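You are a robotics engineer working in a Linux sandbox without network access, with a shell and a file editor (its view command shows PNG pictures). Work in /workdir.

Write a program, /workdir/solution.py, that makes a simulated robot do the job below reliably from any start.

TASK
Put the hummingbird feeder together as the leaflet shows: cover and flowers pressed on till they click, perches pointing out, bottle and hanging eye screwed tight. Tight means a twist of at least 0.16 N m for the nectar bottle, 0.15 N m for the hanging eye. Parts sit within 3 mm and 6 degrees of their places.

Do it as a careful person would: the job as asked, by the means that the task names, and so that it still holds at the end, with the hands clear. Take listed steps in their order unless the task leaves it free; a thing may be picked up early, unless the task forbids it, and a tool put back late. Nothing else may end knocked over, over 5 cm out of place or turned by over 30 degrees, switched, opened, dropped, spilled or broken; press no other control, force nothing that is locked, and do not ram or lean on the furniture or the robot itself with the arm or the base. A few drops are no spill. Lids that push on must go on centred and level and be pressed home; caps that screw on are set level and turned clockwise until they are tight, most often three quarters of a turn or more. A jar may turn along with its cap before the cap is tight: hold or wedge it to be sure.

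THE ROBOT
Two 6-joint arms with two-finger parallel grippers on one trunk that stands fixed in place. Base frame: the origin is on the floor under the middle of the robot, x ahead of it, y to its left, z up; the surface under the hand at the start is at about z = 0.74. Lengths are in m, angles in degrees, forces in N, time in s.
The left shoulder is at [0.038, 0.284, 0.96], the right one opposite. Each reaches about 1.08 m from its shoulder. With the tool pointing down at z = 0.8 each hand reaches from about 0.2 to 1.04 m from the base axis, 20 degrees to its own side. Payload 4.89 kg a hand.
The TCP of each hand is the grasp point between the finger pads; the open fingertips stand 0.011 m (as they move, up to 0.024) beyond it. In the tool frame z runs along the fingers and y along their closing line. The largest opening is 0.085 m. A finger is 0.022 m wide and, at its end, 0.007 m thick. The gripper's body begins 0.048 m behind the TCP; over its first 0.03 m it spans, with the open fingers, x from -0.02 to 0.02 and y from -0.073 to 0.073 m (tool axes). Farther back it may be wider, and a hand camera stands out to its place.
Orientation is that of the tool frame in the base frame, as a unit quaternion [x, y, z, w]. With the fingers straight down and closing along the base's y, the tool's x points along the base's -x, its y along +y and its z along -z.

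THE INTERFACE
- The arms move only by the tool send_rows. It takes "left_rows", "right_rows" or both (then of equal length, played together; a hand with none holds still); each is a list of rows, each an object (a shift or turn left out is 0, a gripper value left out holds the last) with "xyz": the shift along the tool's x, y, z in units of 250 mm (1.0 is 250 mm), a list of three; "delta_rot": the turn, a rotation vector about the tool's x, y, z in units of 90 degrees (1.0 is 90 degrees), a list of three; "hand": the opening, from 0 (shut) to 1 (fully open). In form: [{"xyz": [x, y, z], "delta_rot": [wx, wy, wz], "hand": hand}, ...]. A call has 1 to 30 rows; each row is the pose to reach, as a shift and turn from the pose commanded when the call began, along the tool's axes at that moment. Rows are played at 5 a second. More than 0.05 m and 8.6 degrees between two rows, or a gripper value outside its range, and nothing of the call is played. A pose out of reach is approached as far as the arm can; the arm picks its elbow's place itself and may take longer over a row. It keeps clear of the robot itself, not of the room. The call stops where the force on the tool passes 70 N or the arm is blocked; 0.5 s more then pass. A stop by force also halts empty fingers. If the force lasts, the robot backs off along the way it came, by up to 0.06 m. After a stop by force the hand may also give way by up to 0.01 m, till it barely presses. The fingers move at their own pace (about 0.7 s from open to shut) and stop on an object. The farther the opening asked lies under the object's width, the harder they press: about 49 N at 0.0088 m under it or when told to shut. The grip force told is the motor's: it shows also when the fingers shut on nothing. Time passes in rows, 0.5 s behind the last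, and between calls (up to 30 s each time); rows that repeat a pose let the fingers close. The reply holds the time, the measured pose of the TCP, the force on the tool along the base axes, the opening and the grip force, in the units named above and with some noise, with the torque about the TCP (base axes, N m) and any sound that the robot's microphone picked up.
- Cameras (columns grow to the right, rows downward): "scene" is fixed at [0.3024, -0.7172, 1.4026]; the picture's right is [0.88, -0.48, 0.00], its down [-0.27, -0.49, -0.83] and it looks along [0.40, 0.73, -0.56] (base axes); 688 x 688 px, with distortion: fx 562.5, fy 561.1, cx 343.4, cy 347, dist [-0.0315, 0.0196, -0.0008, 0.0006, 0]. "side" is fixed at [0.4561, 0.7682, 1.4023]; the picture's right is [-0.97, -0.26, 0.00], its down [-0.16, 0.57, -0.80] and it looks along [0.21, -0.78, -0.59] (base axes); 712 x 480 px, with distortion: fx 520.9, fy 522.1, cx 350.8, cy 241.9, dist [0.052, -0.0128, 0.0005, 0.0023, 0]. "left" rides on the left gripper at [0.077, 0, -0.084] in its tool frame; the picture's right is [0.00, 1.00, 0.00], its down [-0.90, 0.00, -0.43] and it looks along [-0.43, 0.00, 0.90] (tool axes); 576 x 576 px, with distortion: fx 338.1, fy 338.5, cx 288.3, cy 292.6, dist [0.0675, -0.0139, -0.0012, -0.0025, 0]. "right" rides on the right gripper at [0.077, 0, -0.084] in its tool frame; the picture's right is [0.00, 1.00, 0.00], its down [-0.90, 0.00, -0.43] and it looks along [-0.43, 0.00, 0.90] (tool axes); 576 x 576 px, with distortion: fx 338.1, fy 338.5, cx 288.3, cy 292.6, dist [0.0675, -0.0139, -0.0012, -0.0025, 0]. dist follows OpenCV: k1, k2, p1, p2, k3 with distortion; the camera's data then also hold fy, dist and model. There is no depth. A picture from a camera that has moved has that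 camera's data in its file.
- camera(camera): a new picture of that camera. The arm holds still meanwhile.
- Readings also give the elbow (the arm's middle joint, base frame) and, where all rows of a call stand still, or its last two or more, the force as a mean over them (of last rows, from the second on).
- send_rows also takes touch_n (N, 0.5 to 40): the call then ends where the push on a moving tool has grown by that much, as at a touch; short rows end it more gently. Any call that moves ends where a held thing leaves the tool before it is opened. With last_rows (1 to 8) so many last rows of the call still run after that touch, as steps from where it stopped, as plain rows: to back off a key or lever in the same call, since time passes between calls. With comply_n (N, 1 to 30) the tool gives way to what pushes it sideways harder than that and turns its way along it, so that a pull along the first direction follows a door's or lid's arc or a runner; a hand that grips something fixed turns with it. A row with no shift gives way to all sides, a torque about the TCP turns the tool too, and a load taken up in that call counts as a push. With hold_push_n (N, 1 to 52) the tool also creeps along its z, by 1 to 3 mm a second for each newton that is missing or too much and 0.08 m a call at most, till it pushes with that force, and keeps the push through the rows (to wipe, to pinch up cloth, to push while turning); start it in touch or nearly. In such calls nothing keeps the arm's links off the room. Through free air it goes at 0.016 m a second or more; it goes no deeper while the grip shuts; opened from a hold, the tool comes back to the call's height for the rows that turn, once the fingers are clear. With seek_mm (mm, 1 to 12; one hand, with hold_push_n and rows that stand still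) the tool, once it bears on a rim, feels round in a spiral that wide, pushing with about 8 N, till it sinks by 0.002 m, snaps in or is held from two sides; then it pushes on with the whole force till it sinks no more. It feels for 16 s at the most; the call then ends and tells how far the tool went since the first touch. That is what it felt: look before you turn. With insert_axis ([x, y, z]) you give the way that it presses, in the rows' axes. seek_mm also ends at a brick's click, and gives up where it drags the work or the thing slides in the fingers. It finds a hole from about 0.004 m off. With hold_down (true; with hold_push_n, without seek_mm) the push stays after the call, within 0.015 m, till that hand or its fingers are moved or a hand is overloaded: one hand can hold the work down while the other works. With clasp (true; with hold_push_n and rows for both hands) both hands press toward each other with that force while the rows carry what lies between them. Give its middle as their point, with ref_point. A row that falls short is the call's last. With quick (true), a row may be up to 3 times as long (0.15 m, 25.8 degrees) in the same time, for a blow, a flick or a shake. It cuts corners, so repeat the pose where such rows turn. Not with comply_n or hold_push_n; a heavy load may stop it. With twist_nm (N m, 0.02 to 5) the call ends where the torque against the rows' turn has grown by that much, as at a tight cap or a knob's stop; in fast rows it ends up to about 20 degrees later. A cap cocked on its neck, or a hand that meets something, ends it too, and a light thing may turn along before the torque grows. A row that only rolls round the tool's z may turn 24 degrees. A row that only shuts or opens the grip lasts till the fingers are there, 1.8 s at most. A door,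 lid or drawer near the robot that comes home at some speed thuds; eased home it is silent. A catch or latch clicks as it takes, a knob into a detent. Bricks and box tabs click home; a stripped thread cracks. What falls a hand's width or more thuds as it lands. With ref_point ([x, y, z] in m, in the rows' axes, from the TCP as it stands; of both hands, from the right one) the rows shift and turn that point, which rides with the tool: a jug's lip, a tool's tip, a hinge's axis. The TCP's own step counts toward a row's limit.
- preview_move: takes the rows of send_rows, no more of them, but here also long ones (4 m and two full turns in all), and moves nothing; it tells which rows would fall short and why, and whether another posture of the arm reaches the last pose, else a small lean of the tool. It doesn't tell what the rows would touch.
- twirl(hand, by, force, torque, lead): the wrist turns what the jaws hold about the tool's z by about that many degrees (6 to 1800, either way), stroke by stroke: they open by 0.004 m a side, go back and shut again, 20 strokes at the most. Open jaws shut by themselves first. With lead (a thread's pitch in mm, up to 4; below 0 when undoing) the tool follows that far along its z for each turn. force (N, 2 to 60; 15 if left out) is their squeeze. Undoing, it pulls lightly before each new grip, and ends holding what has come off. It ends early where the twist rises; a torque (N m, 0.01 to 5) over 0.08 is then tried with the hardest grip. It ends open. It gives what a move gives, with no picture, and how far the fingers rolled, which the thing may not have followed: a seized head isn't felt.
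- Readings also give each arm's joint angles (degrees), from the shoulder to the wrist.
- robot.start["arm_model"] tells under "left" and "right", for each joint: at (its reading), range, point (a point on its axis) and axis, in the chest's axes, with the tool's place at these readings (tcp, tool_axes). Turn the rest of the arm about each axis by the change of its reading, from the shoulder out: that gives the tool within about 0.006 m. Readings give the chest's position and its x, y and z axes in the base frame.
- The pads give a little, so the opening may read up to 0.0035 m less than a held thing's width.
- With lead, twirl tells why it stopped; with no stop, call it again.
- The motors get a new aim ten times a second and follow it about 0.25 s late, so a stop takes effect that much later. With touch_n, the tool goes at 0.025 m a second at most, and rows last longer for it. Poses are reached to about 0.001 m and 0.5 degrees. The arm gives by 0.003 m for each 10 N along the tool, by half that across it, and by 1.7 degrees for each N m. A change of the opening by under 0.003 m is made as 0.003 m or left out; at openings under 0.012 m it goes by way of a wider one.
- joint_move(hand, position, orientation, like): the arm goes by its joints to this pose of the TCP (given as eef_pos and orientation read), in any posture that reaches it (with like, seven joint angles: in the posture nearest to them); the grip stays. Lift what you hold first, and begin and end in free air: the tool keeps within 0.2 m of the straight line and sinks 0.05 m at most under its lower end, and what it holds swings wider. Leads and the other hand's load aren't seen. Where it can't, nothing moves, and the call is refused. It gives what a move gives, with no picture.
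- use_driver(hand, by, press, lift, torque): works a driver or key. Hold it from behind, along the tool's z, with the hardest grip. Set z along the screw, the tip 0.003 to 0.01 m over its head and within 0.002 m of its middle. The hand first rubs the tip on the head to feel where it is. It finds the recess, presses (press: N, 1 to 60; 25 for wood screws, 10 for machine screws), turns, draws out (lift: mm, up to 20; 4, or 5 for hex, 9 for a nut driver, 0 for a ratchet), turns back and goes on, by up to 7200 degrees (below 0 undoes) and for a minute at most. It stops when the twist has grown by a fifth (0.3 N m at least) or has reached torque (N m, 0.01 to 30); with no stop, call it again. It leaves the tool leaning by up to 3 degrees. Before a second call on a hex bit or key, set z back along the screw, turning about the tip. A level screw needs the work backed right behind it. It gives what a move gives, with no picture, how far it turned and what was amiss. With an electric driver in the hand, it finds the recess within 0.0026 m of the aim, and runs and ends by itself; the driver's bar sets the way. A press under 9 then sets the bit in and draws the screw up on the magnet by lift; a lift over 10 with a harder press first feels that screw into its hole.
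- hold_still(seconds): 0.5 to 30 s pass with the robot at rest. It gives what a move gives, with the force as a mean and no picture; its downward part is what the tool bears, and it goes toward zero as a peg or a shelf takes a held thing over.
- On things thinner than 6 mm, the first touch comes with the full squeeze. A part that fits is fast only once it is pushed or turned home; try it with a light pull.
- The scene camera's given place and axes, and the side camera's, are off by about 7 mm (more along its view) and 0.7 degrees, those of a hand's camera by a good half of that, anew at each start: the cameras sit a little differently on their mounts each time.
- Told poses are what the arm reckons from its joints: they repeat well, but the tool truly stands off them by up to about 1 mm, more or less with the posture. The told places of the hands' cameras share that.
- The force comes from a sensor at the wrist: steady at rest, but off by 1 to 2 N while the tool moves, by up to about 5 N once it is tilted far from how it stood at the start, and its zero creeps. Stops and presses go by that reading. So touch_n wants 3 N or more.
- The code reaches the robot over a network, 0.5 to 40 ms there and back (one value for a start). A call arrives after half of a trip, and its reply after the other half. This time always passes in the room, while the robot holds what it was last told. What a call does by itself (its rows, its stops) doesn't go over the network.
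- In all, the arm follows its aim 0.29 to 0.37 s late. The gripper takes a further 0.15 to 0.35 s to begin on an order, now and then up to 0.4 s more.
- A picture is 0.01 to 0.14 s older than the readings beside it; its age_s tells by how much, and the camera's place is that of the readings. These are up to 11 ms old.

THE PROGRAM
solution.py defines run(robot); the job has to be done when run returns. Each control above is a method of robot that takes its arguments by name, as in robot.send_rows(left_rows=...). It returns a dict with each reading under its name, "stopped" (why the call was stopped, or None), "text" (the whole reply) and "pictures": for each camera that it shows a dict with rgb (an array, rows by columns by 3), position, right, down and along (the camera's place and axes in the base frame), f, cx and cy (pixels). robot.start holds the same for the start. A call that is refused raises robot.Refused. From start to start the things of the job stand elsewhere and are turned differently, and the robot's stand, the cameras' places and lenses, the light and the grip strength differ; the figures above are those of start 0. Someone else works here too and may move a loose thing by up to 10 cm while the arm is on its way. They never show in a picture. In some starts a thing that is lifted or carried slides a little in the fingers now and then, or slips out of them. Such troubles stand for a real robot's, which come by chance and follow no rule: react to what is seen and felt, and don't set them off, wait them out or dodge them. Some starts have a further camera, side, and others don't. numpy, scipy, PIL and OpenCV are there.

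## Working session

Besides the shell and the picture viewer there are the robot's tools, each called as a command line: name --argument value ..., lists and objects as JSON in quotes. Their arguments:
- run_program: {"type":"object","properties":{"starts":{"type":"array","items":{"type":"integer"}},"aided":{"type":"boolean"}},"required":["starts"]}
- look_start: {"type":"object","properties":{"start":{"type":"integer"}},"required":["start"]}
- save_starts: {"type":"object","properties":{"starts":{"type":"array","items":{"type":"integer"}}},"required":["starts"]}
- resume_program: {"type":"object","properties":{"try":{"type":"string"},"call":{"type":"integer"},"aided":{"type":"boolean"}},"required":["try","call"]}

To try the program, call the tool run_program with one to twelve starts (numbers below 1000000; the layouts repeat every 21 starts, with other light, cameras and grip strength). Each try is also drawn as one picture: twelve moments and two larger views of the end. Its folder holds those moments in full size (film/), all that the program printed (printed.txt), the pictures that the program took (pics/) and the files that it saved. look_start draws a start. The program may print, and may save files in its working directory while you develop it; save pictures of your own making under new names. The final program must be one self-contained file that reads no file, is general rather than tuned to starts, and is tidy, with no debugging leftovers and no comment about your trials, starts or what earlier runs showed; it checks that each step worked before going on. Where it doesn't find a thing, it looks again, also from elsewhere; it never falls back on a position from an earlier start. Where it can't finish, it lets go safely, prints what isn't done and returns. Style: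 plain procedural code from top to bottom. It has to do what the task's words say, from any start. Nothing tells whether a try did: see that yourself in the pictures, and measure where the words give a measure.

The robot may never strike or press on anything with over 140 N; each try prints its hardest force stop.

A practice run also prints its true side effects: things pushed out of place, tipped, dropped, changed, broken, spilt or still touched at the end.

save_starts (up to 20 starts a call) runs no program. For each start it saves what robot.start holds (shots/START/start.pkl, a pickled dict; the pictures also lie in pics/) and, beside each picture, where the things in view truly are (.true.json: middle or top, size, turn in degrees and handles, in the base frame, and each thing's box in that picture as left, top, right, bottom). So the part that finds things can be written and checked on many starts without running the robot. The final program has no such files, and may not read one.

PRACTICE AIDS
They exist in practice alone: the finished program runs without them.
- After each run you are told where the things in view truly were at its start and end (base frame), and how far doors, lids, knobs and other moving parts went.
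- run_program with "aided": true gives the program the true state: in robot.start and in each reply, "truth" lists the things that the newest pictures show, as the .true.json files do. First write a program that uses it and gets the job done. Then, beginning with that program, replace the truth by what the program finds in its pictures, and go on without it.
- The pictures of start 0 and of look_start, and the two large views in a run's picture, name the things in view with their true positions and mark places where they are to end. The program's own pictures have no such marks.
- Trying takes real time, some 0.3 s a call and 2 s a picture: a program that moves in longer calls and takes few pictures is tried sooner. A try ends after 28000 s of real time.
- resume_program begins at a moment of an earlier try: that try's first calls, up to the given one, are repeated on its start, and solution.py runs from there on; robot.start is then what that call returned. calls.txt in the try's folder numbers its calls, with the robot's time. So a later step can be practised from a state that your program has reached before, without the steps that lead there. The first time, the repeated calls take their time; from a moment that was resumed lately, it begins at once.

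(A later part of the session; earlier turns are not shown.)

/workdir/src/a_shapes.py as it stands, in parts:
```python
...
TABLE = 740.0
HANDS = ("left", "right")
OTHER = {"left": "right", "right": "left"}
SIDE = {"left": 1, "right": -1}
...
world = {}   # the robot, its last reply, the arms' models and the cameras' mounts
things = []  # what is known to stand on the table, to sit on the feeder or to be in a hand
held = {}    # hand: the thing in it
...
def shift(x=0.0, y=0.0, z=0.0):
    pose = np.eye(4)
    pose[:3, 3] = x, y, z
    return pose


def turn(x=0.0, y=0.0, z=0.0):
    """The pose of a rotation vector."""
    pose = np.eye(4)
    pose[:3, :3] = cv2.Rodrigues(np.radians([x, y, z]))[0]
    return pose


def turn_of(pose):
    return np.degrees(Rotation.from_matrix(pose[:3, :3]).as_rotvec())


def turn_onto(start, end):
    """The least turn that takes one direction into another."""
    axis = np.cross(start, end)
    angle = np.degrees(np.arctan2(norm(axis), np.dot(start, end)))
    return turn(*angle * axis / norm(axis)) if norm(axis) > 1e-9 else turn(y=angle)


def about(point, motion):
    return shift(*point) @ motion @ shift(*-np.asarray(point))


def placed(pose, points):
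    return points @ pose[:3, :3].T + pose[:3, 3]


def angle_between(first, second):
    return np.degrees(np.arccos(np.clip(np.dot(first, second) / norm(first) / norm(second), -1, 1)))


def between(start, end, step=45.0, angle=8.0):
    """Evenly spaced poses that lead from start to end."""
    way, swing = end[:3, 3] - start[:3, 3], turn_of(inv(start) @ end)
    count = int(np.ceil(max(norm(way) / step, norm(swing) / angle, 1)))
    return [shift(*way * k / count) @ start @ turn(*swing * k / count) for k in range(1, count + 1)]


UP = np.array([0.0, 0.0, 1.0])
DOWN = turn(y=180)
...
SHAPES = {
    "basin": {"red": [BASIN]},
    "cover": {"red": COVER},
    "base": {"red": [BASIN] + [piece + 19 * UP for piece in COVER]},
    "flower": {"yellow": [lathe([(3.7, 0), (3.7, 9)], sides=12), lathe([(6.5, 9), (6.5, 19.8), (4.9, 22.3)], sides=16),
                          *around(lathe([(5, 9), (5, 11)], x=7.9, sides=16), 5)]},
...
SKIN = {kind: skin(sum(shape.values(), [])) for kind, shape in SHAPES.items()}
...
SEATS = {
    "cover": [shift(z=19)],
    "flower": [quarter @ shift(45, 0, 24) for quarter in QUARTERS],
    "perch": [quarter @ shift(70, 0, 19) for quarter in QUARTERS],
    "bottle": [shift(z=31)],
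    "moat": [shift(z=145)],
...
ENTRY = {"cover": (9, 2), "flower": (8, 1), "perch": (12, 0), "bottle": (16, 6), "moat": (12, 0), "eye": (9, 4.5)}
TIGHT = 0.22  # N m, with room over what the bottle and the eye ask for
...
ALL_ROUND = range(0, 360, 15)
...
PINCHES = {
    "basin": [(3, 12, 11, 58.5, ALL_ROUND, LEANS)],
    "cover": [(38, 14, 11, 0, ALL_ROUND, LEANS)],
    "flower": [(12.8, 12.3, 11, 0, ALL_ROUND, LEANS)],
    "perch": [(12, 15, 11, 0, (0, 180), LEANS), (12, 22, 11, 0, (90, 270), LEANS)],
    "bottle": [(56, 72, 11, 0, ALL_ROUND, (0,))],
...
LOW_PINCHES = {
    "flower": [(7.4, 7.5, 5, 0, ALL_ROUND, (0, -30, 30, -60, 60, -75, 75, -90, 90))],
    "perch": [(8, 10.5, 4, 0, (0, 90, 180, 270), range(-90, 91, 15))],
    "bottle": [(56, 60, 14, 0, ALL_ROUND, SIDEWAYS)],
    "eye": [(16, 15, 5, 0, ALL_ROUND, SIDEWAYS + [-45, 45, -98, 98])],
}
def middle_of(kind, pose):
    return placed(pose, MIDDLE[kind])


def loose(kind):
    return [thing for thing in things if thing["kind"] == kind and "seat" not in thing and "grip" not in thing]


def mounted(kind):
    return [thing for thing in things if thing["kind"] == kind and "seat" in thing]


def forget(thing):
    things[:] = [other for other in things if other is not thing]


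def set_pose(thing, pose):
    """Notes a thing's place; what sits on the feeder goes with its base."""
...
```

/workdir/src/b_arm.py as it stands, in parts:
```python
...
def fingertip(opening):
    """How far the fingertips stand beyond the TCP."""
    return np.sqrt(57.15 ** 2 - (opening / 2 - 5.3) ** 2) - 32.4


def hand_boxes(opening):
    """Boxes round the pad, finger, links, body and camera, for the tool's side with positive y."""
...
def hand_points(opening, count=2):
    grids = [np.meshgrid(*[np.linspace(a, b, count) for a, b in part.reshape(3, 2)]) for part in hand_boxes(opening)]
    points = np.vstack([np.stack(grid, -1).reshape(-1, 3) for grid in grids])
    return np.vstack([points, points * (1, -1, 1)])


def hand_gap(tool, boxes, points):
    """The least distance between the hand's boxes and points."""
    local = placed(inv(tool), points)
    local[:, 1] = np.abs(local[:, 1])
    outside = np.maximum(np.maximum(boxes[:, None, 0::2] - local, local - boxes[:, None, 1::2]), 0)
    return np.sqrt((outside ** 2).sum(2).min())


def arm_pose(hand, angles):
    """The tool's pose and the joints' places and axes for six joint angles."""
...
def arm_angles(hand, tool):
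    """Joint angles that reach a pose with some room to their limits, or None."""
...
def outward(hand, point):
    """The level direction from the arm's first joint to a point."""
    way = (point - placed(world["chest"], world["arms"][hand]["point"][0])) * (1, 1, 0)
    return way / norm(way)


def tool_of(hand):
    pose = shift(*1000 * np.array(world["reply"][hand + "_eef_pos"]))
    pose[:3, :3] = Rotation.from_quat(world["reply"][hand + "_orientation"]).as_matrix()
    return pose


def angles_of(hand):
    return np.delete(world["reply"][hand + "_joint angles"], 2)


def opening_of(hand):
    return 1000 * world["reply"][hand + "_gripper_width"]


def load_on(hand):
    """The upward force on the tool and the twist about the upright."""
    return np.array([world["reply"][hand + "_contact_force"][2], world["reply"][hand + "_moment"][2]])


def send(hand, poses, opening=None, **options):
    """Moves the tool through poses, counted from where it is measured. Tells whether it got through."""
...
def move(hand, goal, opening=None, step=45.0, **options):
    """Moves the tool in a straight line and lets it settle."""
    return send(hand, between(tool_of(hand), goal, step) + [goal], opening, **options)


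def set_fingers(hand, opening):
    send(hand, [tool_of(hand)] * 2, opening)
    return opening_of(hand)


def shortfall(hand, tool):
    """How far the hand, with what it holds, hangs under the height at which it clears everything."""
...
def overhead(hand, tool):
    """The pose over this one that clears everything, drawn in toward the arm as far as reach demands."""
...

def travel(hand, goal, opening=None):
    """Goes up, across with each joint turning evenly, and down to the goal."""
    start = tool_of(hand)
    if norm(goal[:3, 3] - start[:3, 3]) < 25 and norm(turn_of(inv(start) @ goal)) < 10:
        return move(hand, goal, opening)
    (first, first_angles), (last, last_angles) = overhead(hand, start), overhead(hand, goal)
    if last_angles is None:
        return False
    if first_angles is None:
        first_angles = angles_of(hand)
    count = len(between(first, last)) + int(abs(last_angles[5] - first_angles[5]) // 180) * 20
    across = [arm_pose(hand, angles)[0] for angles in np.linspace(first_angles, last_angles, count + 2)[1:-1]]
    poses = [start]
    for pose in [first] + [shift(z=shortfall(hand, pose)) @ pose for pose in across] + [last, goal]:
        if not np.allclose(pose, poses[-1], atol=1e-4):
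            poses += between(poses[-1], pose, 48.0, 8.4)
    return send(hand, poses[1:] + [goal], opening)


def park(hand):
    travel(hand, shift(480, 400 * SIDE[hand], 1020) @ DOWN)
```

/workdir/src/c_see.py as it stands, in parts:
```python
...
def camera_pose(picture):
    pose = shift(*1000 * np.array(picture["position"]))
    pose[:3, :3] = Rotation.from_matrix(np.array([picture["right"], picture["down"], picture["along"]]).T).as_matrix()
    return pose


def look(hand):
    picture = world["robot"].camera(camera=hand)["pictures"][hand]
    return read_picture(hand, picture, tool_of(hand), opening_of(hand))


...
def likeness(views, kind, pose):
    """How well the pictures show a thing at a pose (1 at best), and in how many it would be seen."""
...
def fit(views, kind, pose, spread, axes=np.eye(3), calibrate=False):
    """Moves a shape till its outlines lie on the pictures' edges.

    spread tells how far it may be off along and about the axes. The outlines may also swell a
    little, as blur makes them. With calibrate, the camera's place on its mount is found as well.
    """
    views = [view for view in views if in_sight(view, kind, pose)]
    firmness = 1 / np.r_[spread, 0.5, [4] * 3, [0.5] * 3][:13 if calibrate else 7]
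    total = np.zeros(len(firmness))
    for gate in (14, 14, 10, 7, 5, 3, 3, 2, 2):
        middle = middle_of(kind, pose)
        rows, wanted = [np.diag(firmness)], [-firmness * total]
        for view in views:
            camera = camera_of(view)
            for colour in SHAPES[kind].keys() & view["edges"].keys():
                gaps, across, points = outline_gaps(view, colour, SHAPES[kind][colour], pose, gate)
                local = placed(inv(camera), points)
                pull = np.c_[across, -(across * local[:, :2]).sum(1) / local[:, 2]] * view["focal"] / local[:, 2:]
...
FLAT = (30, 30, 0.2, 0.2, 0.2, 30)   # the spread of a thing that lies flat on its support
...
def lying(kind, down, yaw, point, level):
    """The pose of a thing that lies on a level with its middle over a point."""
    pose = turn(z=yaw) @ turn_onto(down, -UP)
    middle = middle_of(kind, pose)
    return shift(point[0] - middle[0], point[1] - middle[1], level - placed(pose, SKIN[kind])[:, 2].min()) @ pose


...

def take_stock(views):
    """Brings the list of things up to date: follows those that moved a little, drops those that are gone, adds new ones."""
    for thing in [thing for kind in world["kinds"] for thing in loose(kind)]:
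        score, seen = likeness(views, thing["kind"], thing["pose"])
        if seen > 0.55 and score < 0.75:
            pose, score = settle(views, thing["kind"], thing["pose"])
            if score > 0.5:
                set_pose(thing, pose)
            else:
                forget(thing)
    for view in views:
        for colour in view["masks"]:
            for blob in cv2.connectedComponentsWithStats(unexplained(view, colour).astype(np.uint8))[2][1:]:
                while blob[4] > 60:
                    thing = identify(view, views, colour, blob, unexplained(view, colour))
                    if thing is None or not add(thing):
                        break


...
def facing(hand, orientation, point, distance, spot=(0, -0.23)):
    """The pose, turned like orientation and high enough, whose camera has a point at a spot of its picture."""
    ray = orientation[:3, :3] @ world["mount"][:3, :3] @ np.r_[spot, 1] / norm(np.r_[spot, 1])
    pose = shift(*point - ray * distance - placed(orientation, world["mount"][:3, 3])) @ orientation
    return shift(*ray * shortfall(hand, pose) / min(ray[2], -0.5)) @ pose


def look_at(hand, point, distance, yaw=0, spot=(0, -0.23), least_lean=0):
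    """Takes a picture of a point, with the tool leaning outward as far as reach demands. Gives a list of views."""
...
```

```bash
cd /workdir/src; sed -i '/^from scipy.optimize import lsq_linear/d' a_shapes.py
sed -i 's/"basin": \[(3, 12, 11, 58.5, ALL_ROUND, LEANS)\],/"basin": [(3, 12, 11, radius, ALL_ROUND, LEANS) for radius in (58.5, -58.5)],/' a_shapes.py
python - <<'EOF'
import re
s=open('b_arm.py').read()
s=s.replace('''def travel(hand, goal, opening=None):
    """Goes up, across with each joint turning evenly, and down to the goal."""
    start = tool_of(hand)
''','''def travel(hand, goal, opening=None, alone=True):
    """Goes up, across with each joint turning evenly, and down to the goal. The other arm makes room first."""
    if alone:
        park(OTHER[hand])
    start = tool_of(hand)
''')
s=s.replace('''    travel(hand, shift(480, 400 * SIDE[hand], 1020) @ DOWN)
''','''    pose = shift(480, 400 * SIDE[hand], 1020) @ DOWN
    if norm(tool_of(hand)[:3, 3] - pose[:3, 3]) > 30:
        travel(hand, pose, alone=False)
''')
open('b_arm.py','w').write(s)
s=open('c_see.py').read()
s=s.replace("    for gate in (14, 14, 10, 7, 5, 3, 3, 2, 2):","    for gate in (30, 30, 20) * calibrate + (14, 14, 10, 7, 5, 3, 3, 2, 2):")
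open('c_see.py','w').write(s)
EOF
cat > d_plan.py <<'EOF'
def survey(yaw=0):
    """Pictures of the whole work top, by each hand for its own side."""
    return [view for hand in HANDS for x, y in ((620, 340), (900, 340), (900, 110), (620, 110))
            for view in look_at(hand, np.array([x, y * SIDE[hand], TABLE]), 370, yaw)]


def look_round(point):
    """Looks at a place from two sides."""
    hand = "left" if point[1] > 0 else "right"
    take_stock(look_at(hand, point, 290, -45) + look_at(hand, point, 290, 45))


def find(kind, count=1):
    """The loose things of a kind, after looking all over the table again if too few are known."""
    for yaw in (0, 50, -50):
        if len(loose(kind)) < count:
            take_stock(survey(yaw))
    if not loose(kind):
        raise RuntimeError(f"no {kind} is to be seen")
    return loose(kind)


def follow(thing, views):
    """Measures a thing afresh. If it isn't there as it was, looks for it close by and tells so."""
    pose = fit(views, thing["kind"], thing["pose"], FLAT)
    if likeness(views, thing["kind"], pose)[0] > 0.72:
        set_pose(thing, pose)
        return True
    forget(thing)
    look_round(middle_of(thing["kind"], thing["pose"]))
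    return False


def calibrate(hand):
    """Finds how a hand's camera sits on its mount, from pictures of one large part from several sides."""
    for _ in range(3):
        thing = min(find("basin") + find("cover"), key=lambda thing: norm(thing["pose"][:2, 3] - (500, 150 * SIDE[hand])))
        kind, point = thing["kind"], middle_of(thing["kind"], thing["pose"])
        views = [view for yaw, distance, spot in ((-110, 210, (0.25, -0.3)), (-40, 300, (-0.35, -0.25)),
                                                  (20, 180, (0.15, -0.3)), (90, 230, (-0.25, -0.4)))
                 for view in look_at(hand, point, distance, yaw, spot)]
        pose = fit(views, kind, lying(kind, -UP, turn_of(thing["pose"])[2], point, TABLE), FLAT, calibrate=True)
        if len(views) > 2 and all(likeness([view], kind, pose)[0] > 0.8 for view in views):
            set_pose(thing, pose)
            return
        world["mount error"][hand] = np.eye(4)
        take_stock(views[-1:])
    raise RuntimeError(f"the {hand} camera's pictures don't agree")


# ---------------------------------------------------------------- choosing grips and places

def pinches(kind):
    """Tool poses in a part's own frame that pinch it, each with its width and whether it holds the low end."""
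    found = []
    for low, table in ((False, PINCHES), (True, LOW_PINCHES)):
        for width, height, past, radius, yaws, leans in table.get(kind, []):
            for lean in leans:
                side = -1 if lean < 0 else 1
                corner = shift(side * ((11 + past) * min(abs(lean), 90) / 90 - 11), radius, -height if low else height)
                pose = corner @ turn(y=-lean) @ shift(x=11 * side) @ DOWN @ shift(z=-fingertip(width))
                found += [{"pose": turn(x=180 * low) @ turn(z=yaw) @ pose, "width": width, "low": low, "lean": abs(lean)}
                          for yaw in yaws]
    return found


def backed(tool, height):
    """The tool drawn back along its fingers till it is so much higher."""
    return tool @ shift(z=height / min(tool[2, 2], -0.5))


def posture(hand, tool):
    """What it costs that the tool leans, that the wrist is rolled and that the camera looks flatly."""
    roll = angle_between(-tool[:3, 0], outward(hand, tool[:3, 3]))
    sight = angle_between(tool[:3, :3] @ (-77, 0, 170), -UP)
    return angle_between(tool[:3, 2], -UP) + 0.04 * roll + 0.5 * max(0.0, sight - 35)


def obstacles(but):
    return [placed(thing["pose"], SKIN[thing["kind"]]) for thing in things if thing is not but]


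def strain(hand, tool, start, width, opening, clouds):
    """What it costs to come to a pose from a start: little room and a stretched arm. Infinite if it can't be done."""
    if placed(tool, np.vstack([hand_points(width), hand_points(opening)]))[:, 2].min() < TABLE + 0.8:
        return np.inf
    boxes, cost = np.vstack([hand_boxes(opening), hand_boxes(width)[:1]]), 0.0
    way = between(tool, start, 18.0)
    for points in clouds:
        points = points[norm(points - tool[:3, 3], axis=1) < 230]
        if len(points):
            gap = min(hand_gap(pose, boxes, points) for pose in [tool] + way)
            if gap < 1.2:
                return np.inf
            cost += 3 * max(0.0, 9 - gap)
    points = np.vstack(clouds + [np.zeros((1, 3))])
    for pose in (shift(z=25) @ tool, tool, start):
        angles = arm_angles(hand, pose)
        if angles is None:
            return np.inf
        joints = np.vstack([arm_pose(hand, angles)[1][2:], placed(pose, 150 * -UP)])
        links = np.vstack([np.linspace(a, b, 7) for a, b in zip(joints, joints[1:])])
        if links[:, 2].min() < TABLE + 75 or cKDTree(links).query(points, distance_upper_bound=72)[0].min() < 72:
            return np.inf
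        cost += 0.4 * max(0.0, 35 - angles[2])
    top, angles = overhead(hand, start)
    if angles is None or any(hand_gap(pose, boxes, points) < 8 for pose in between(start, top, 30.0)):
        return np.inf
    return cost


def plan_place(hand, thing, grip, width, goals):
    """The cost and the number of the goal at which a part, so gripped, is best put down."""
    clouds = obstacles(thing)
    tools = [goal @ inv(grip) for goal in goals]
    best = (np.inf, None)
    for bound, k in sorted((posture(hand, tool), k) for k, tool in enumerate(tools)):
        if bound > min(best[0] - 2, 85):
            break
        cost = bound + strain(hand, tools[k], shift(z=45) @ tools[k], width, width + 8, clouds)
        if cost < best[0] and not bumps(thing, goals[k]):
            best = (cost, k)
    return best


def bumps(thing, pose):
    """Whether a part, lowered to a pose, would meet a loose thing other than the basin."""
    own = placed(pose, SKIN[thing["kind"]])
    others = np.vstack([placed(other["pose"], SKIN[other["kind"]]) for other in things if other is not thing
                        and "seat" not in other and other["kind"] not in ("basin", "base")] + [np.zeros((1, 3))])
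    others = others[others[:, 2] > own[:, 2].min() - 5]
    return len(others) > 0 and cKDTree(own[:, :2]).query(others[:, :2], distance_upper_bound=5)[0].min() < 5


def plan_meeting(giver, kind, giving, width):
    """The taker's pinch and the part's pose at which the hands meet in a V, or None."""
    taker, options = OTHER[giver], []
    for pinch in pinches(kind):
        spread = angle_between(giving[:3, 2], pinch["pose"][:3, 2])
        if not pinch["low"] and 55 < spread < 170:
            alike = abs(giving[:3, 1] @ pinch["pose"][:3, 1])
            options.append((pinch["lean"] + 25 * alike + 0.3 * abs(spread - 90), pinch))
    own = placed(giving, np.vstack([hand_points(width, 5), hand_points(width + 12, 5)]))
    height = max([TABLE + 60] + [points[:, 2].max() for points in obstacles(None) if points[:, 2].min() < TABLE + 160]) + 100
    for _, pinch in sorted(options, key=lambda option: option[0]):
        taking = pinch["pose"]
        boxes = np.vstack([hand_boxes(pinch["width"]), hand_boxes(pinch["width"] + 18)])
        if min(hand_gap(taking @ shift(z=-back), boxes, own) for back in (0, 15, 30)) < 3:
            continue
        across, down = giving[:3, 2] - taking[:3, 2], giving[:3, 2] + taking[:3, 2]
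        frame = np.eye(4)
        frame[1, :3], frame[2, :3] = -SIDE[giver] * across / norm(across), -down / norm(down)
        frame[0, :3] = np.cross(frame[1, :3], frame[2, :3])
        for pitch in (0, -25, 20):
            pose = shift(600, 0, height) @ turn(y=pitch) @ frame @ shift(*-(giving[:3, 3] + taking[:3, 3]) / 2)
            poses = [(hand, pose @ tool @ shift(z=-back)) for hand, tool in ((giver, giving), (taker, taking)) for back in (0, 80)]
            if all(arm_angles(hand, tool) is not None for hand, tool in poses):
                return pinch, pose
    return None


def plan_pick(choice, hands, goals, near=None):
    """The best thing to pick up, with hand, pinch and opening, or None. Poses like near are preferred."""
    kind, options = choice[0]["kind"], []
    for pinch in pinches(kind):
        for thing in choice:
            tool = thing["pose"] @ pinch["pose"]
            if tool[2, 2] < -0.5:
                extra = (50 if pinch["low"] else pinch["lean"]) + (0 if near is None else 0.1 * norm(turn_of(inv(near) @ tool)))
                options += [(posture(hand, tool) + extra, hand, thing, pinch, tool) for hand in hands]
    clouds = {id(thing): obstacles(thing) for thing in choice}
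    least, best = np.inf, None
    for bound, hand, thing, pinch, tool in sorted(options, key=lambda option: option[0]):
        if bound > least - 2:
            break
        width, own = pinch["width"], placed(thing["pose"], SKIN[kind])
        if arm_angles(hand, tool) is None or hand_gap(tool, hand_boxes(width + 8)[1:], own) < 1:
            continue
        for play in (16, 9):
            cost = bound + 16 - play + strain(hand, tool, backed(tool, 68), width, width + play, clouds[id(thing)])
            if cost < least - 2 and (plan_meeting(hand, kind, pinch["pose"], width) if pinch["low"] else
                                     plan_place(hand, thing, inv(pinch["pose"]), width, goals)[1] is not None):
                least, best = cost, (hand, thing, pinch, width + play)
    return best


def free_spot(thing, wanted):
    """The place within easy reach of both arms that has most room round it, up to the room wanted."""
    spots = np.array([(x, y) for x in range(560, 781, 10) for y in range(-200, 201, 10)] + [thing["pose"][:2, 3]])
    room = np.full(len(spots), float(wanted))
    for other in things:
        if other is not thing:
            gaps = cKDTree(placed(other["pose"], SKIN[other["kind"]])[:, :2]).query(spots)[0]
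            room = np.minimum(room, gaps - (25 if other["kind"] in ("bottle", "moat", "eye") else 0))
    worth = room - 0.08 * norm(spots - (640, 0), axis=1)
    worth[-1] += 8 if 560 < spots[-1, 0] < 780 and abs(spots[-1, 1]) < 200 else -np.inf
    return spots[worth.argmax()]


EOF
cat > e_do.py <<'EOF'
# ---------------------------------------------------------------- picking and placing

def take(hand, thing, width):
    """Shuts the fingers on a thing, gently on the thin moat, and tells whether they hold it."""
    opening = set_fingers(hand, width - 5 if thing["kind"] == "moat" else 0)
    if not max(width - 4, 0.8) < opening < width + 3.5:
        return False
    thing["grip"], thing["width"] = inv(tool_of(hand)) @ thing["pose"], opening
    held[hand] = thing
    return True


def release(hand, play=8):
    set_fingers(hand, held[hand]["width"] + play)
    del held.pop(hand)["grip"]


def still_held(hand):
    """Whether the hand holds its part. One that has slipped out is looked for."""
    if hand in held and not max(held[hand]["width"] - 3.5, 0.8) < opening_of(hand):
        thing = held.pop(hand)
        forget(thing)
        move(hand, shift(z=shortfall(hand, tool_of(hand))) @ tool_of(hand))
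        look_round(np.r_[thing["pose"][:2, 3], TABLE])
    return hand in held


def measure_grip(hand, views):
    """Measures how a part sits in the fingers, where it may have slid."""
    thing, tool = held[hand], tool_of(hand)
    pose = fit(views, thing["kind"], thing["pose"], (2.5, 1, 1, 1, 2.5, 2.5), tool[:3, :3])
    thing["pose"], thing["grip"] = pose, inv(tool) @ pose


def pick(kind, goals, count=1):
    """Picks up a loose part so that it can be put at one of the goals. Gives the hand that holds it, or None."""
    plan = plan_pick(find(kind, count), HANDS, goals)
    if plan is None:
        for thing in loose(kind):
            forget(thing)
            look_round(middle_of(kind, thing["pose"]))
        return None
    for _ in range(4):
        hand, thing, pinch, opening = plan
        aimed = thing["pose"] @ pinch["pose"]
        if not travel(hand, backed(aimed, 68), opening):
            return None
        views = [look(hand)]
        if not follow(thing, views):
            return None
        take_stock(views)
        plan = plan_pick([thing], [hand], goals, aimed)
        if plan is None:
            return None
        pinch, opening = plan[2:]
        tool = thing["pose"] @ pinch["pose"]
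        if norm(tool[:3, 3] - aimed[:3, 3]) < 20 and norm(turn_of(inv(aimed) @ tool)) < 25:
            break
    else:
        return None
    send(hand, between(tool_of(hand), backed(tool, 62)) + [backed(tool, 45), backed(tool, 32), backed(tool, 32)], opening)
    move(hand, tool, step=4.0, touch_n=8)
    if norm(tool_of(hand)[:3, 3] - tool[:3, 3]) > 3 or not take(hand, thing, pinch["width"]):
        set_fingers(hand, opening)
        move(hand, backed(tool, 68))
        return None
    move(hand, shift(z=25) @ tool, step=10.0)
    if not still_held(hand):
        return None
    return hand_over(hand) if pinch["low"] else hand


def hand_over(giver):
    """Passes a part to the other hand, which takes it by its top. Gives that hand, or None."""
    taker, thing = OTHER[giver], held[giver]
    kind = thing["kind"]
    for _ in range(3):
        meeting = plan_meeting(giver, kind, inv(thing["grip"]), thing["width"])
        if meeting is None:
            break
        pinch, pose = meeting
        opening = pinch["width"] + 18
        travel(giver, pose @ inv(thing["grip"]))
        if not still_held(giver):
            return None
        travel(taker, thing["pose"] @ pinch["pose"] @ shift(z=-60), opening, alone=False)
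        measure_grip(giver, [look(taker), look(giver)])
        tool = thing["pose"] @ pinch["pose"]
        move(taker, tool @ shift(z=-45))
        arrived = move(taker, tool, step=5.0, touch_n=8)
        if arrived and opening_of(giver) > thing["width"] - 3.5:
            del held[giver]
            grip, width = thing["grip"], thing["width"]
            if take(taker, thing, pinch["width"]):
                set_fingers(giver, width + 12)
                move(giver, tool_of(giver) @ shift(z=-80), step=20.0)
                return taker if still_held(taker) else None
            held[giver], thing["grip"] = thing, grip
            set_fingers(taker, opening)
        move(taker, tool @ shift(z=-80))
        if not still_held(giver):
            return None
    put_down(giver)
    return None


def lower(hand, goal, height, step):
    """Lowers the held part from a height till it touches or is a little past the goal. Gives its height over the goal."""
    thing = held[hand]
    end = shift(*goal[:3, 3] - thing["pose"][:3, 3]) @ tool_of(hand)
    send(hand, [shift(z=z) @ end for z in np.arange(height, -4, -step)], touch_n=4)
    return thing["pose"][2, 3] - goal[2, 3]


def leave(hand):
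    """Lets go and lifts the open hand off."""
    release(hand)
    move(hand, shift(z=45) @ tool_of(hand), step=15.0)


def put_down(hand, goals=None):
    """Sets the held part down at one of the goals, or as it is turned on a free spot."""
    thing = held[hand]
    if goals is None:
        down = turn_onto(tool_of(hand)[:3, 2], -UP) @ thing["pose"]
        goals = [lying(thing["kind"], -down[2, :3], yaw, free_spot(thing, 110), TABLE + 2) for yaw in ALL_ROUND]
    k = plan_place(hand, thing, thing["grip"], thing["width"], goals)[1]
    goal = goals[k or 0]
    travel(hand, shift(z=15) @ goal @ inv(thing["grip"]))
    if still_held(hand):
        lower(hand, goal, 13, 2.0)
        leave(hand)


def foundation():
    """The basin, with its cover once that is on."""
    return find("base" if "base" in world["kinds"] else "basin")[-1]


def open_seats(kind):
    """The seats that are still empty, with every turn that the part may have in them."""
    seats = [seat for seat in SEATS[kind]
             if all(norm(seat[:3, 3] - thing["seat"][:3, 3]) > 5 for thing in mounted(kind))]
    yaws = {"perch": [0], "cover": [0, 90, 180, 270]}.get(kind, ALL_ROUND)
    return [seat @ turn(z=yaw) for seat in seats for yaw in yaws]


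def insert(hand):
    """Lowers the held part into its seat, aiming a little beside it in turn if it meets the rim. Gives the seat, or None."""
    thing = held[hand]
    kind = thing["kind"]
    rim, free = ENTRY[kind]
    seats = open_seats(kind)
    pace = 2.0 if kind in ("cover", "bottle") else 1.2
    for nudge in ((0, 0), (0, 0), (1, 0), (-1, 0), (0, 1), (0, -1), (2, 0), (-2, 0), (1, 1), (-1, -1), (1, -1), (-1, 1)):
        base = foundation()
        k = plan_place(hand, thing, thing["grip"], thing["width"], [base["pose"] @ seat for seat in seats])[1]
        if k is None:
            return None
        seat, tool = seats[k], base["pose"] @ seats[k] @ inv(thing["grip"])
        spot = (0, -0.45) if kind in ("cover", "moat", "bottle") else (0, -0.25)
        travel(hand, facing(hand, shift(*-tool[:3, 3]) @ tool, base["pose"][:3, 3] + 30 * UP, 190, spot))
        if not still_held(hand):
            return None
        views = [look(hand)]
        measure_grip(hand, views)
        if not follow(base, views):
            continue
        ahead = np.cross(tool[:3, 1], UP)
        goal = shift(*pace * (nudge[0] * ahead + nudge[1] * tool[:3, 1])) @ base["pose"] @ seat
        arrived = travel(hand, shift(z=rim + 9) @ goal @ inv(thing["grip"]))
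        if arrived and lower(hand, goal, rim + 7, 1.2) < free + 0.45 * (rim - free):
            return seat if still_held(hand) else None
        move(hand, shift(z=20) @ tool_of(hand), step=10.0)
        if not still_held(hand):
            return None
    return None


# ---------------------------------------------------------------- pressing and screwing

def press_home(hand, kind, pose):
    """Presses a part with the fingertips till it clicks. Tells whether it is home."""
    opening, height = (46, 12) if kind == "cover" else (0, 22.3)
    tools = [pose @ shift(z=height + fingertip(opening)) @ turn(z=yaw) @ DOWN for yaw in ALL_ROUND]
    tools.sort(key=lambda tool: norm(turn_of(inv(tool_of(hand)) @ tool)))
    tool = next((tool for tool in tools if arm_angles(hand, tool) is not None), None)
    if tool is None or not travel(hand, shift(z=22) @ tool, opening):
        return False
    rest = load_on(hand)
    send(hand, [shift(z=z) @ tool for z in np.arange(20, -4, -2.0)], touch_n=5)
    depth = 0.0
    while not world["clicked"] and (load_on(hand) - rest)[0] < 50 and depth < 34 and tool_of(hand)[2, 3] > tool[2, 3] - 3:
        depth += 4
        if not send(hand, [shift(z=-4) @ tool_of(hand)] * 2):
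            break
    home = abs(tool_of(hand)[2, 3] - tool[2, 3]) < 3 and (world["clicked"] or (load_on(hand) - rest)[0] > 48)
    move(hand, shift(z=depth / 2 + 40) @ tool_of(hand), step=15.0)
    return home


def bear_down(hand, force, rest):
    """Sets the downward push; the arm is the spring."""
    for _ in range(4):
        missing = force - (load_on(hand) - rest)[0]
        if abs(missing) > 3:
            send(hand, [shift(z=-missing / 2.3) @ tool_of(hand)] * 2)


def screw_by(hand, angle, pitch, **options):
    """Turns the held part clockwise about its axis and follows its thread."""
    tool, axis = tool_of(hand), held[hand]["pose"][:3, 3]
    turns = list(np.linspace(0, angle, int(np.ceil(angle / 8)) + 1)[1:]) + [angle]
    return send(hand, [shift(z=-pitch * a / 360) @ about(axis, turn(z=-a)) @ tool for a in turns], **options)


def screw_tight(hand):
    """Screws the held part on, stroke by stroke. The push keeps the feeder from turning along. Tells whether it is tight."""
    thing = held[hand]
    kind, width = thing["kind"], thing["width"]
    pitch, stroke, clear, most = (3.2, 220, 72, 1500) if kind == "bottle" else (1.0, 180, 42, 3000)
    turned, height = 0.0, PINCHES[kind][0][1] + fingertip(PINCHES[kind][0][0])
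    while turned < most:
        rest, roll = load_on(hand), angles_of(hand)[5]
        bear_down(hand, 20, rest)
        ran_free = screw_by(hand, np.clip(roll + 125, 8, 230), pitch, twist_nm=0.08)
        turned += roll - angles_of(hand)[5]
        if not ran_free or (load_on(hand) - rest)[1] > 0.1:
            twist = 0.0
            for force in range(28, 42):
                if twist < TIGHT:
                    bear_down(hand, force, rest)
                    screw_by(hand, 2.5, 0)
                    twist = max(twist, (load_on(hand) - rest)[1])
            if twist > 0.1:
                bear_down(hand, 3, rest)
                return twist > 0.18 and turned > 200
        bear_down(hand, 3, rest)
        release(hand, clear - width)
        tool = tool_of(hand)
        send(hand, [tool @ turn(z=-a) for a in np.linspace(0, stroke, 11)[1:]] + [tool @ turn(z=-stroke)])
        base = foundation()
        set_pose(base, fit([look(hand)], "base", base["pose"], (3, 3, 0.2, 0.2, 0.2, 10)))
        point = np.r_[base["pose"][:2, 3], max(thing["pose"][2, 3], TABLE + SEATS[kind][0][2, 3])]
        thing["pose"] = shift(*point) @ turn_onto(thing["pose"][:3, 2], UP) @ shift(*-thing["pose"][:3, 3]) @ thing["pose"]
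        tool = tool_of(hand)
        move(hand, shift(*point + height * UP) @ turn_onto(tool[:3, 2], -UP) @ shift(*-tool[:3, 3]) @ tool)
        if not take(hand, thing, PINCHES[kind][0][0]):
            set_fingers(hand, clear)
            return False
    return False


# ---------------------------------------------------------------- the steps

def sits_right(hand, thing):
    """Looks whether a part sits on its seat."""
    kind, base = thing["kind"], foundation()
    tall = kind in ("bottle", "moat", "eye")
    point = middle_of(kind, thing["pose"]) * (0.6 if tall else 0) + (base["pose"][:3, 3] + 30 * UP) * (0.4 if tall else 1)
    views = look_at(hand, point, 260 if tall else 200, least_lean=20 * tall, spot=(0, -0.1 if tall else -0.23))
    if not follow(base, views):
        return False
    pose = fit(views, kind, thing["pose"], (2, 2, 1, 4, 4, 20))
    return likeness(views, kind, pose)[0] > 0.55 and norm(pose[:3, 3] - thing["pose"][:3, 3]) < 5


def site_basin():
    """Stands the basin where both arms reach it and the perches will have room."""
    for _ in range(6):
        basin = foundation()
        spot = free_spot(basin, 150)
        if norm(spot - basin["pose"][:2, 3]) < 25:
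            return
        goals = [shift(*spot, TABLE) @ turn(z=yaw) for yaw in ALL_ROUND]
        hand = pick("basin", goals)
        if hand:
            put_down(hand, goals)
            views = look_at(hand, np.r_[spot, TABLE], 260)
            take_stock(views)
    raise RuntimeError("the basin can't be stood where there is room")


def turn_basin_frame():
    """The basin is round: its frame is turned so that the perches will point where there is most room."""
    basin = foundation()
    others = cKDTree(np.vstack(obstacles(basin))[:, :2])
    bars = np.vstack([placed(seat, SKIN["perch"]) for seat in SEATS["perch"]])
    basin["pose"] = max((shift(*basin["pose"][:3, 3]) @ turn(z=yaw) for yaw in range(0, 90, 10)),
                        key=lambda pose: others.query(placed(pose, bars)[:, :2])[0].min())


def mount(kind):
    """Fetches one part and fixes it in its seat."""
    for _ in range(8):
        if kind == "cover":
            turn_basin_frame()
        goals = [foundation()["pose"] @ seat for seat in open_seats(kind)]
        hand = pick(kind, goals, len(SEATS[kind]) - len(mounted(kind)))
        if hand is None:
            continue
        thing, world["clicked"] = held[hand], False
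        seat = insert(hand)
        if seat is None:
            if hand in held:
                put_down(hand)
            continue
        fast = screw_tight(hand) if kind in ("bottle", "eye") else True
        if hand in held:
            leave(hand)
        base = foundation()
        thing["seat"], thing["pose"] = seat, base["pose"] @ seat
        if kind in ("cover", "flower"):
            fast = press_home(hand, kind, thing["pose"])
        if fast and kind == "cover":
            forget(thing)
            base["kind"], base["pose"] = "base", thing["pose"] @ inv(SEATS["cover"][0])
            world["kinds"], world["heading"] = world["kinds"] - {"basin", "cover"} | {"base"}, base["pose"][:3, 0]
            if follow(base, look_at(hand, base["pose"][:3, 3], 220)) or loose("base"):
                return
            world["kinds"] = world["kinds"] - {"base"} | {"basin", "cover"}
        elif fast and sits_right(hand, thing):
            return
        forget(thing)
        look_round(np.r_[thing["pose"][:2, 3], TABLE])
    raise RuntimeError(f"the {kind} can't be fixed in its place")


def begin(robot):
    things.clear()
    held.clear()
    chest = shift(*1000 * np.array(robot.start["chest position"]))
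    chest[:3, :3] = np.array(robot.start["chest axes"]).T
    world.update({"robot": robot, "reply": robot.start, "chest": chest, "arms": {}, "clicked": False,
                  "kinds": set(SHAPES) - {"base"}, "mount error": {hand: np.eye(4) for hand in HANDS}})
    world["mount"] = inv(tool_of("left")) @ camera_pose(robot.start["pictures"]["left"])
    for hand in HANDS:
        model = robot.start["arm_model"][hand]
        arm = {name: np.delete(np.array(model[name], float), 2, axis=0) for name in ("at", "range", "point", "axis")}
        arm["point"] *= 1000
        arm["axis"] /= norm(arm["axis"], axis=1, keepdims=True)
        arm["tool"] = shift(*1000 * np.array(model["tcp"]))
        arm["tool"][:3, :3] = np.array(model["tool_axes"]).T
        world["arms"][hand] = arm


def run(robot):
    begin(robot)
    steps = ["cover"] + ["flower"] * 4 + ["perch"] * 4 + ["bottle", "moat", "eye"]
    try:
        views = survey()
        for view in views:
            take_stock([view], {"red"})
        for hand in reversed(HANDS):
            calibrate(hand)
        things.clear()
        take_stock(views)
        for kind in dict.fromkeys(steps):
            find(kind, steps.count(kind))
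        site_basin()
        while steps:
            mount(steps[0])
            steps.pop(0)
        print("The feeder is put together.")
    except (RuntimeError, robot.Refused) as trouble:
        print(f"Stopped: {trouble}. Not mounted: {', '.join(steps)}.")
        for hand in list(held):
            put_down(hand)
    for hand in HANDS:
        park(hand)
EOF
python - <<'EOF'
s=open('/workdir/src/c_see.py').read()
s=s.replace('def take_stock(views):','def take_stock(views, colours=("green", "yellow", "red", "pink", "wood")):').replace('        for colour in view["masks"]:\n            for blob','        for colour in colours:\n            for blob')
open('/workdir/src/c_see.py','w').write(s)
EOF
cd /workdir; cat > build.sh <<'EOF'
#!/bin/bash
# build.sh [extra files]: joins the sources into solution.py
cd /workdir; cat src/a_shapes.py src/b_arm.py src/c_see.py src/d_plan.py src/e_do.py > core.py; cat core.py "$@" > solution.py
EOF
chmod +x build.sh; ./build.sh; time python -c "
import core;print({k:len(v) for k,v in core.SKIN.items()})"; python -c "
import pickle;s=pickle.load(open('/workdir/shots/0/start.pkl','rb'));print(s.keys())"
```

```text
{'basin': 2468, 'cover': 3204, 'base': 5672, 'flower': 468, 'perch': 474, 'bottle': 2344, 'moat': 566, 'eye': 458, 'flower holder': 1508, 'bottle holder': 1212}
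dict_keys(['stopped', 'text', 'clock', 'left_eef_pos', 'left_orientation', 'left_contact_force', 'left_moment', 'left_gripper_width', 'left_finger_force', 'left_joint angles', 'left_elbow', 'right_eef_pos', 'right_orientation', 'right_contact_force', 'right_moment', 'right_gripper_width', 'right_finger_force', 'right_joint angles', 'right_elbow', 'chest position', 'chest axes', 'pictures', 'arm_model'])
real	0m0.667s
user	0m0.783s
sys	0m0.096s
```

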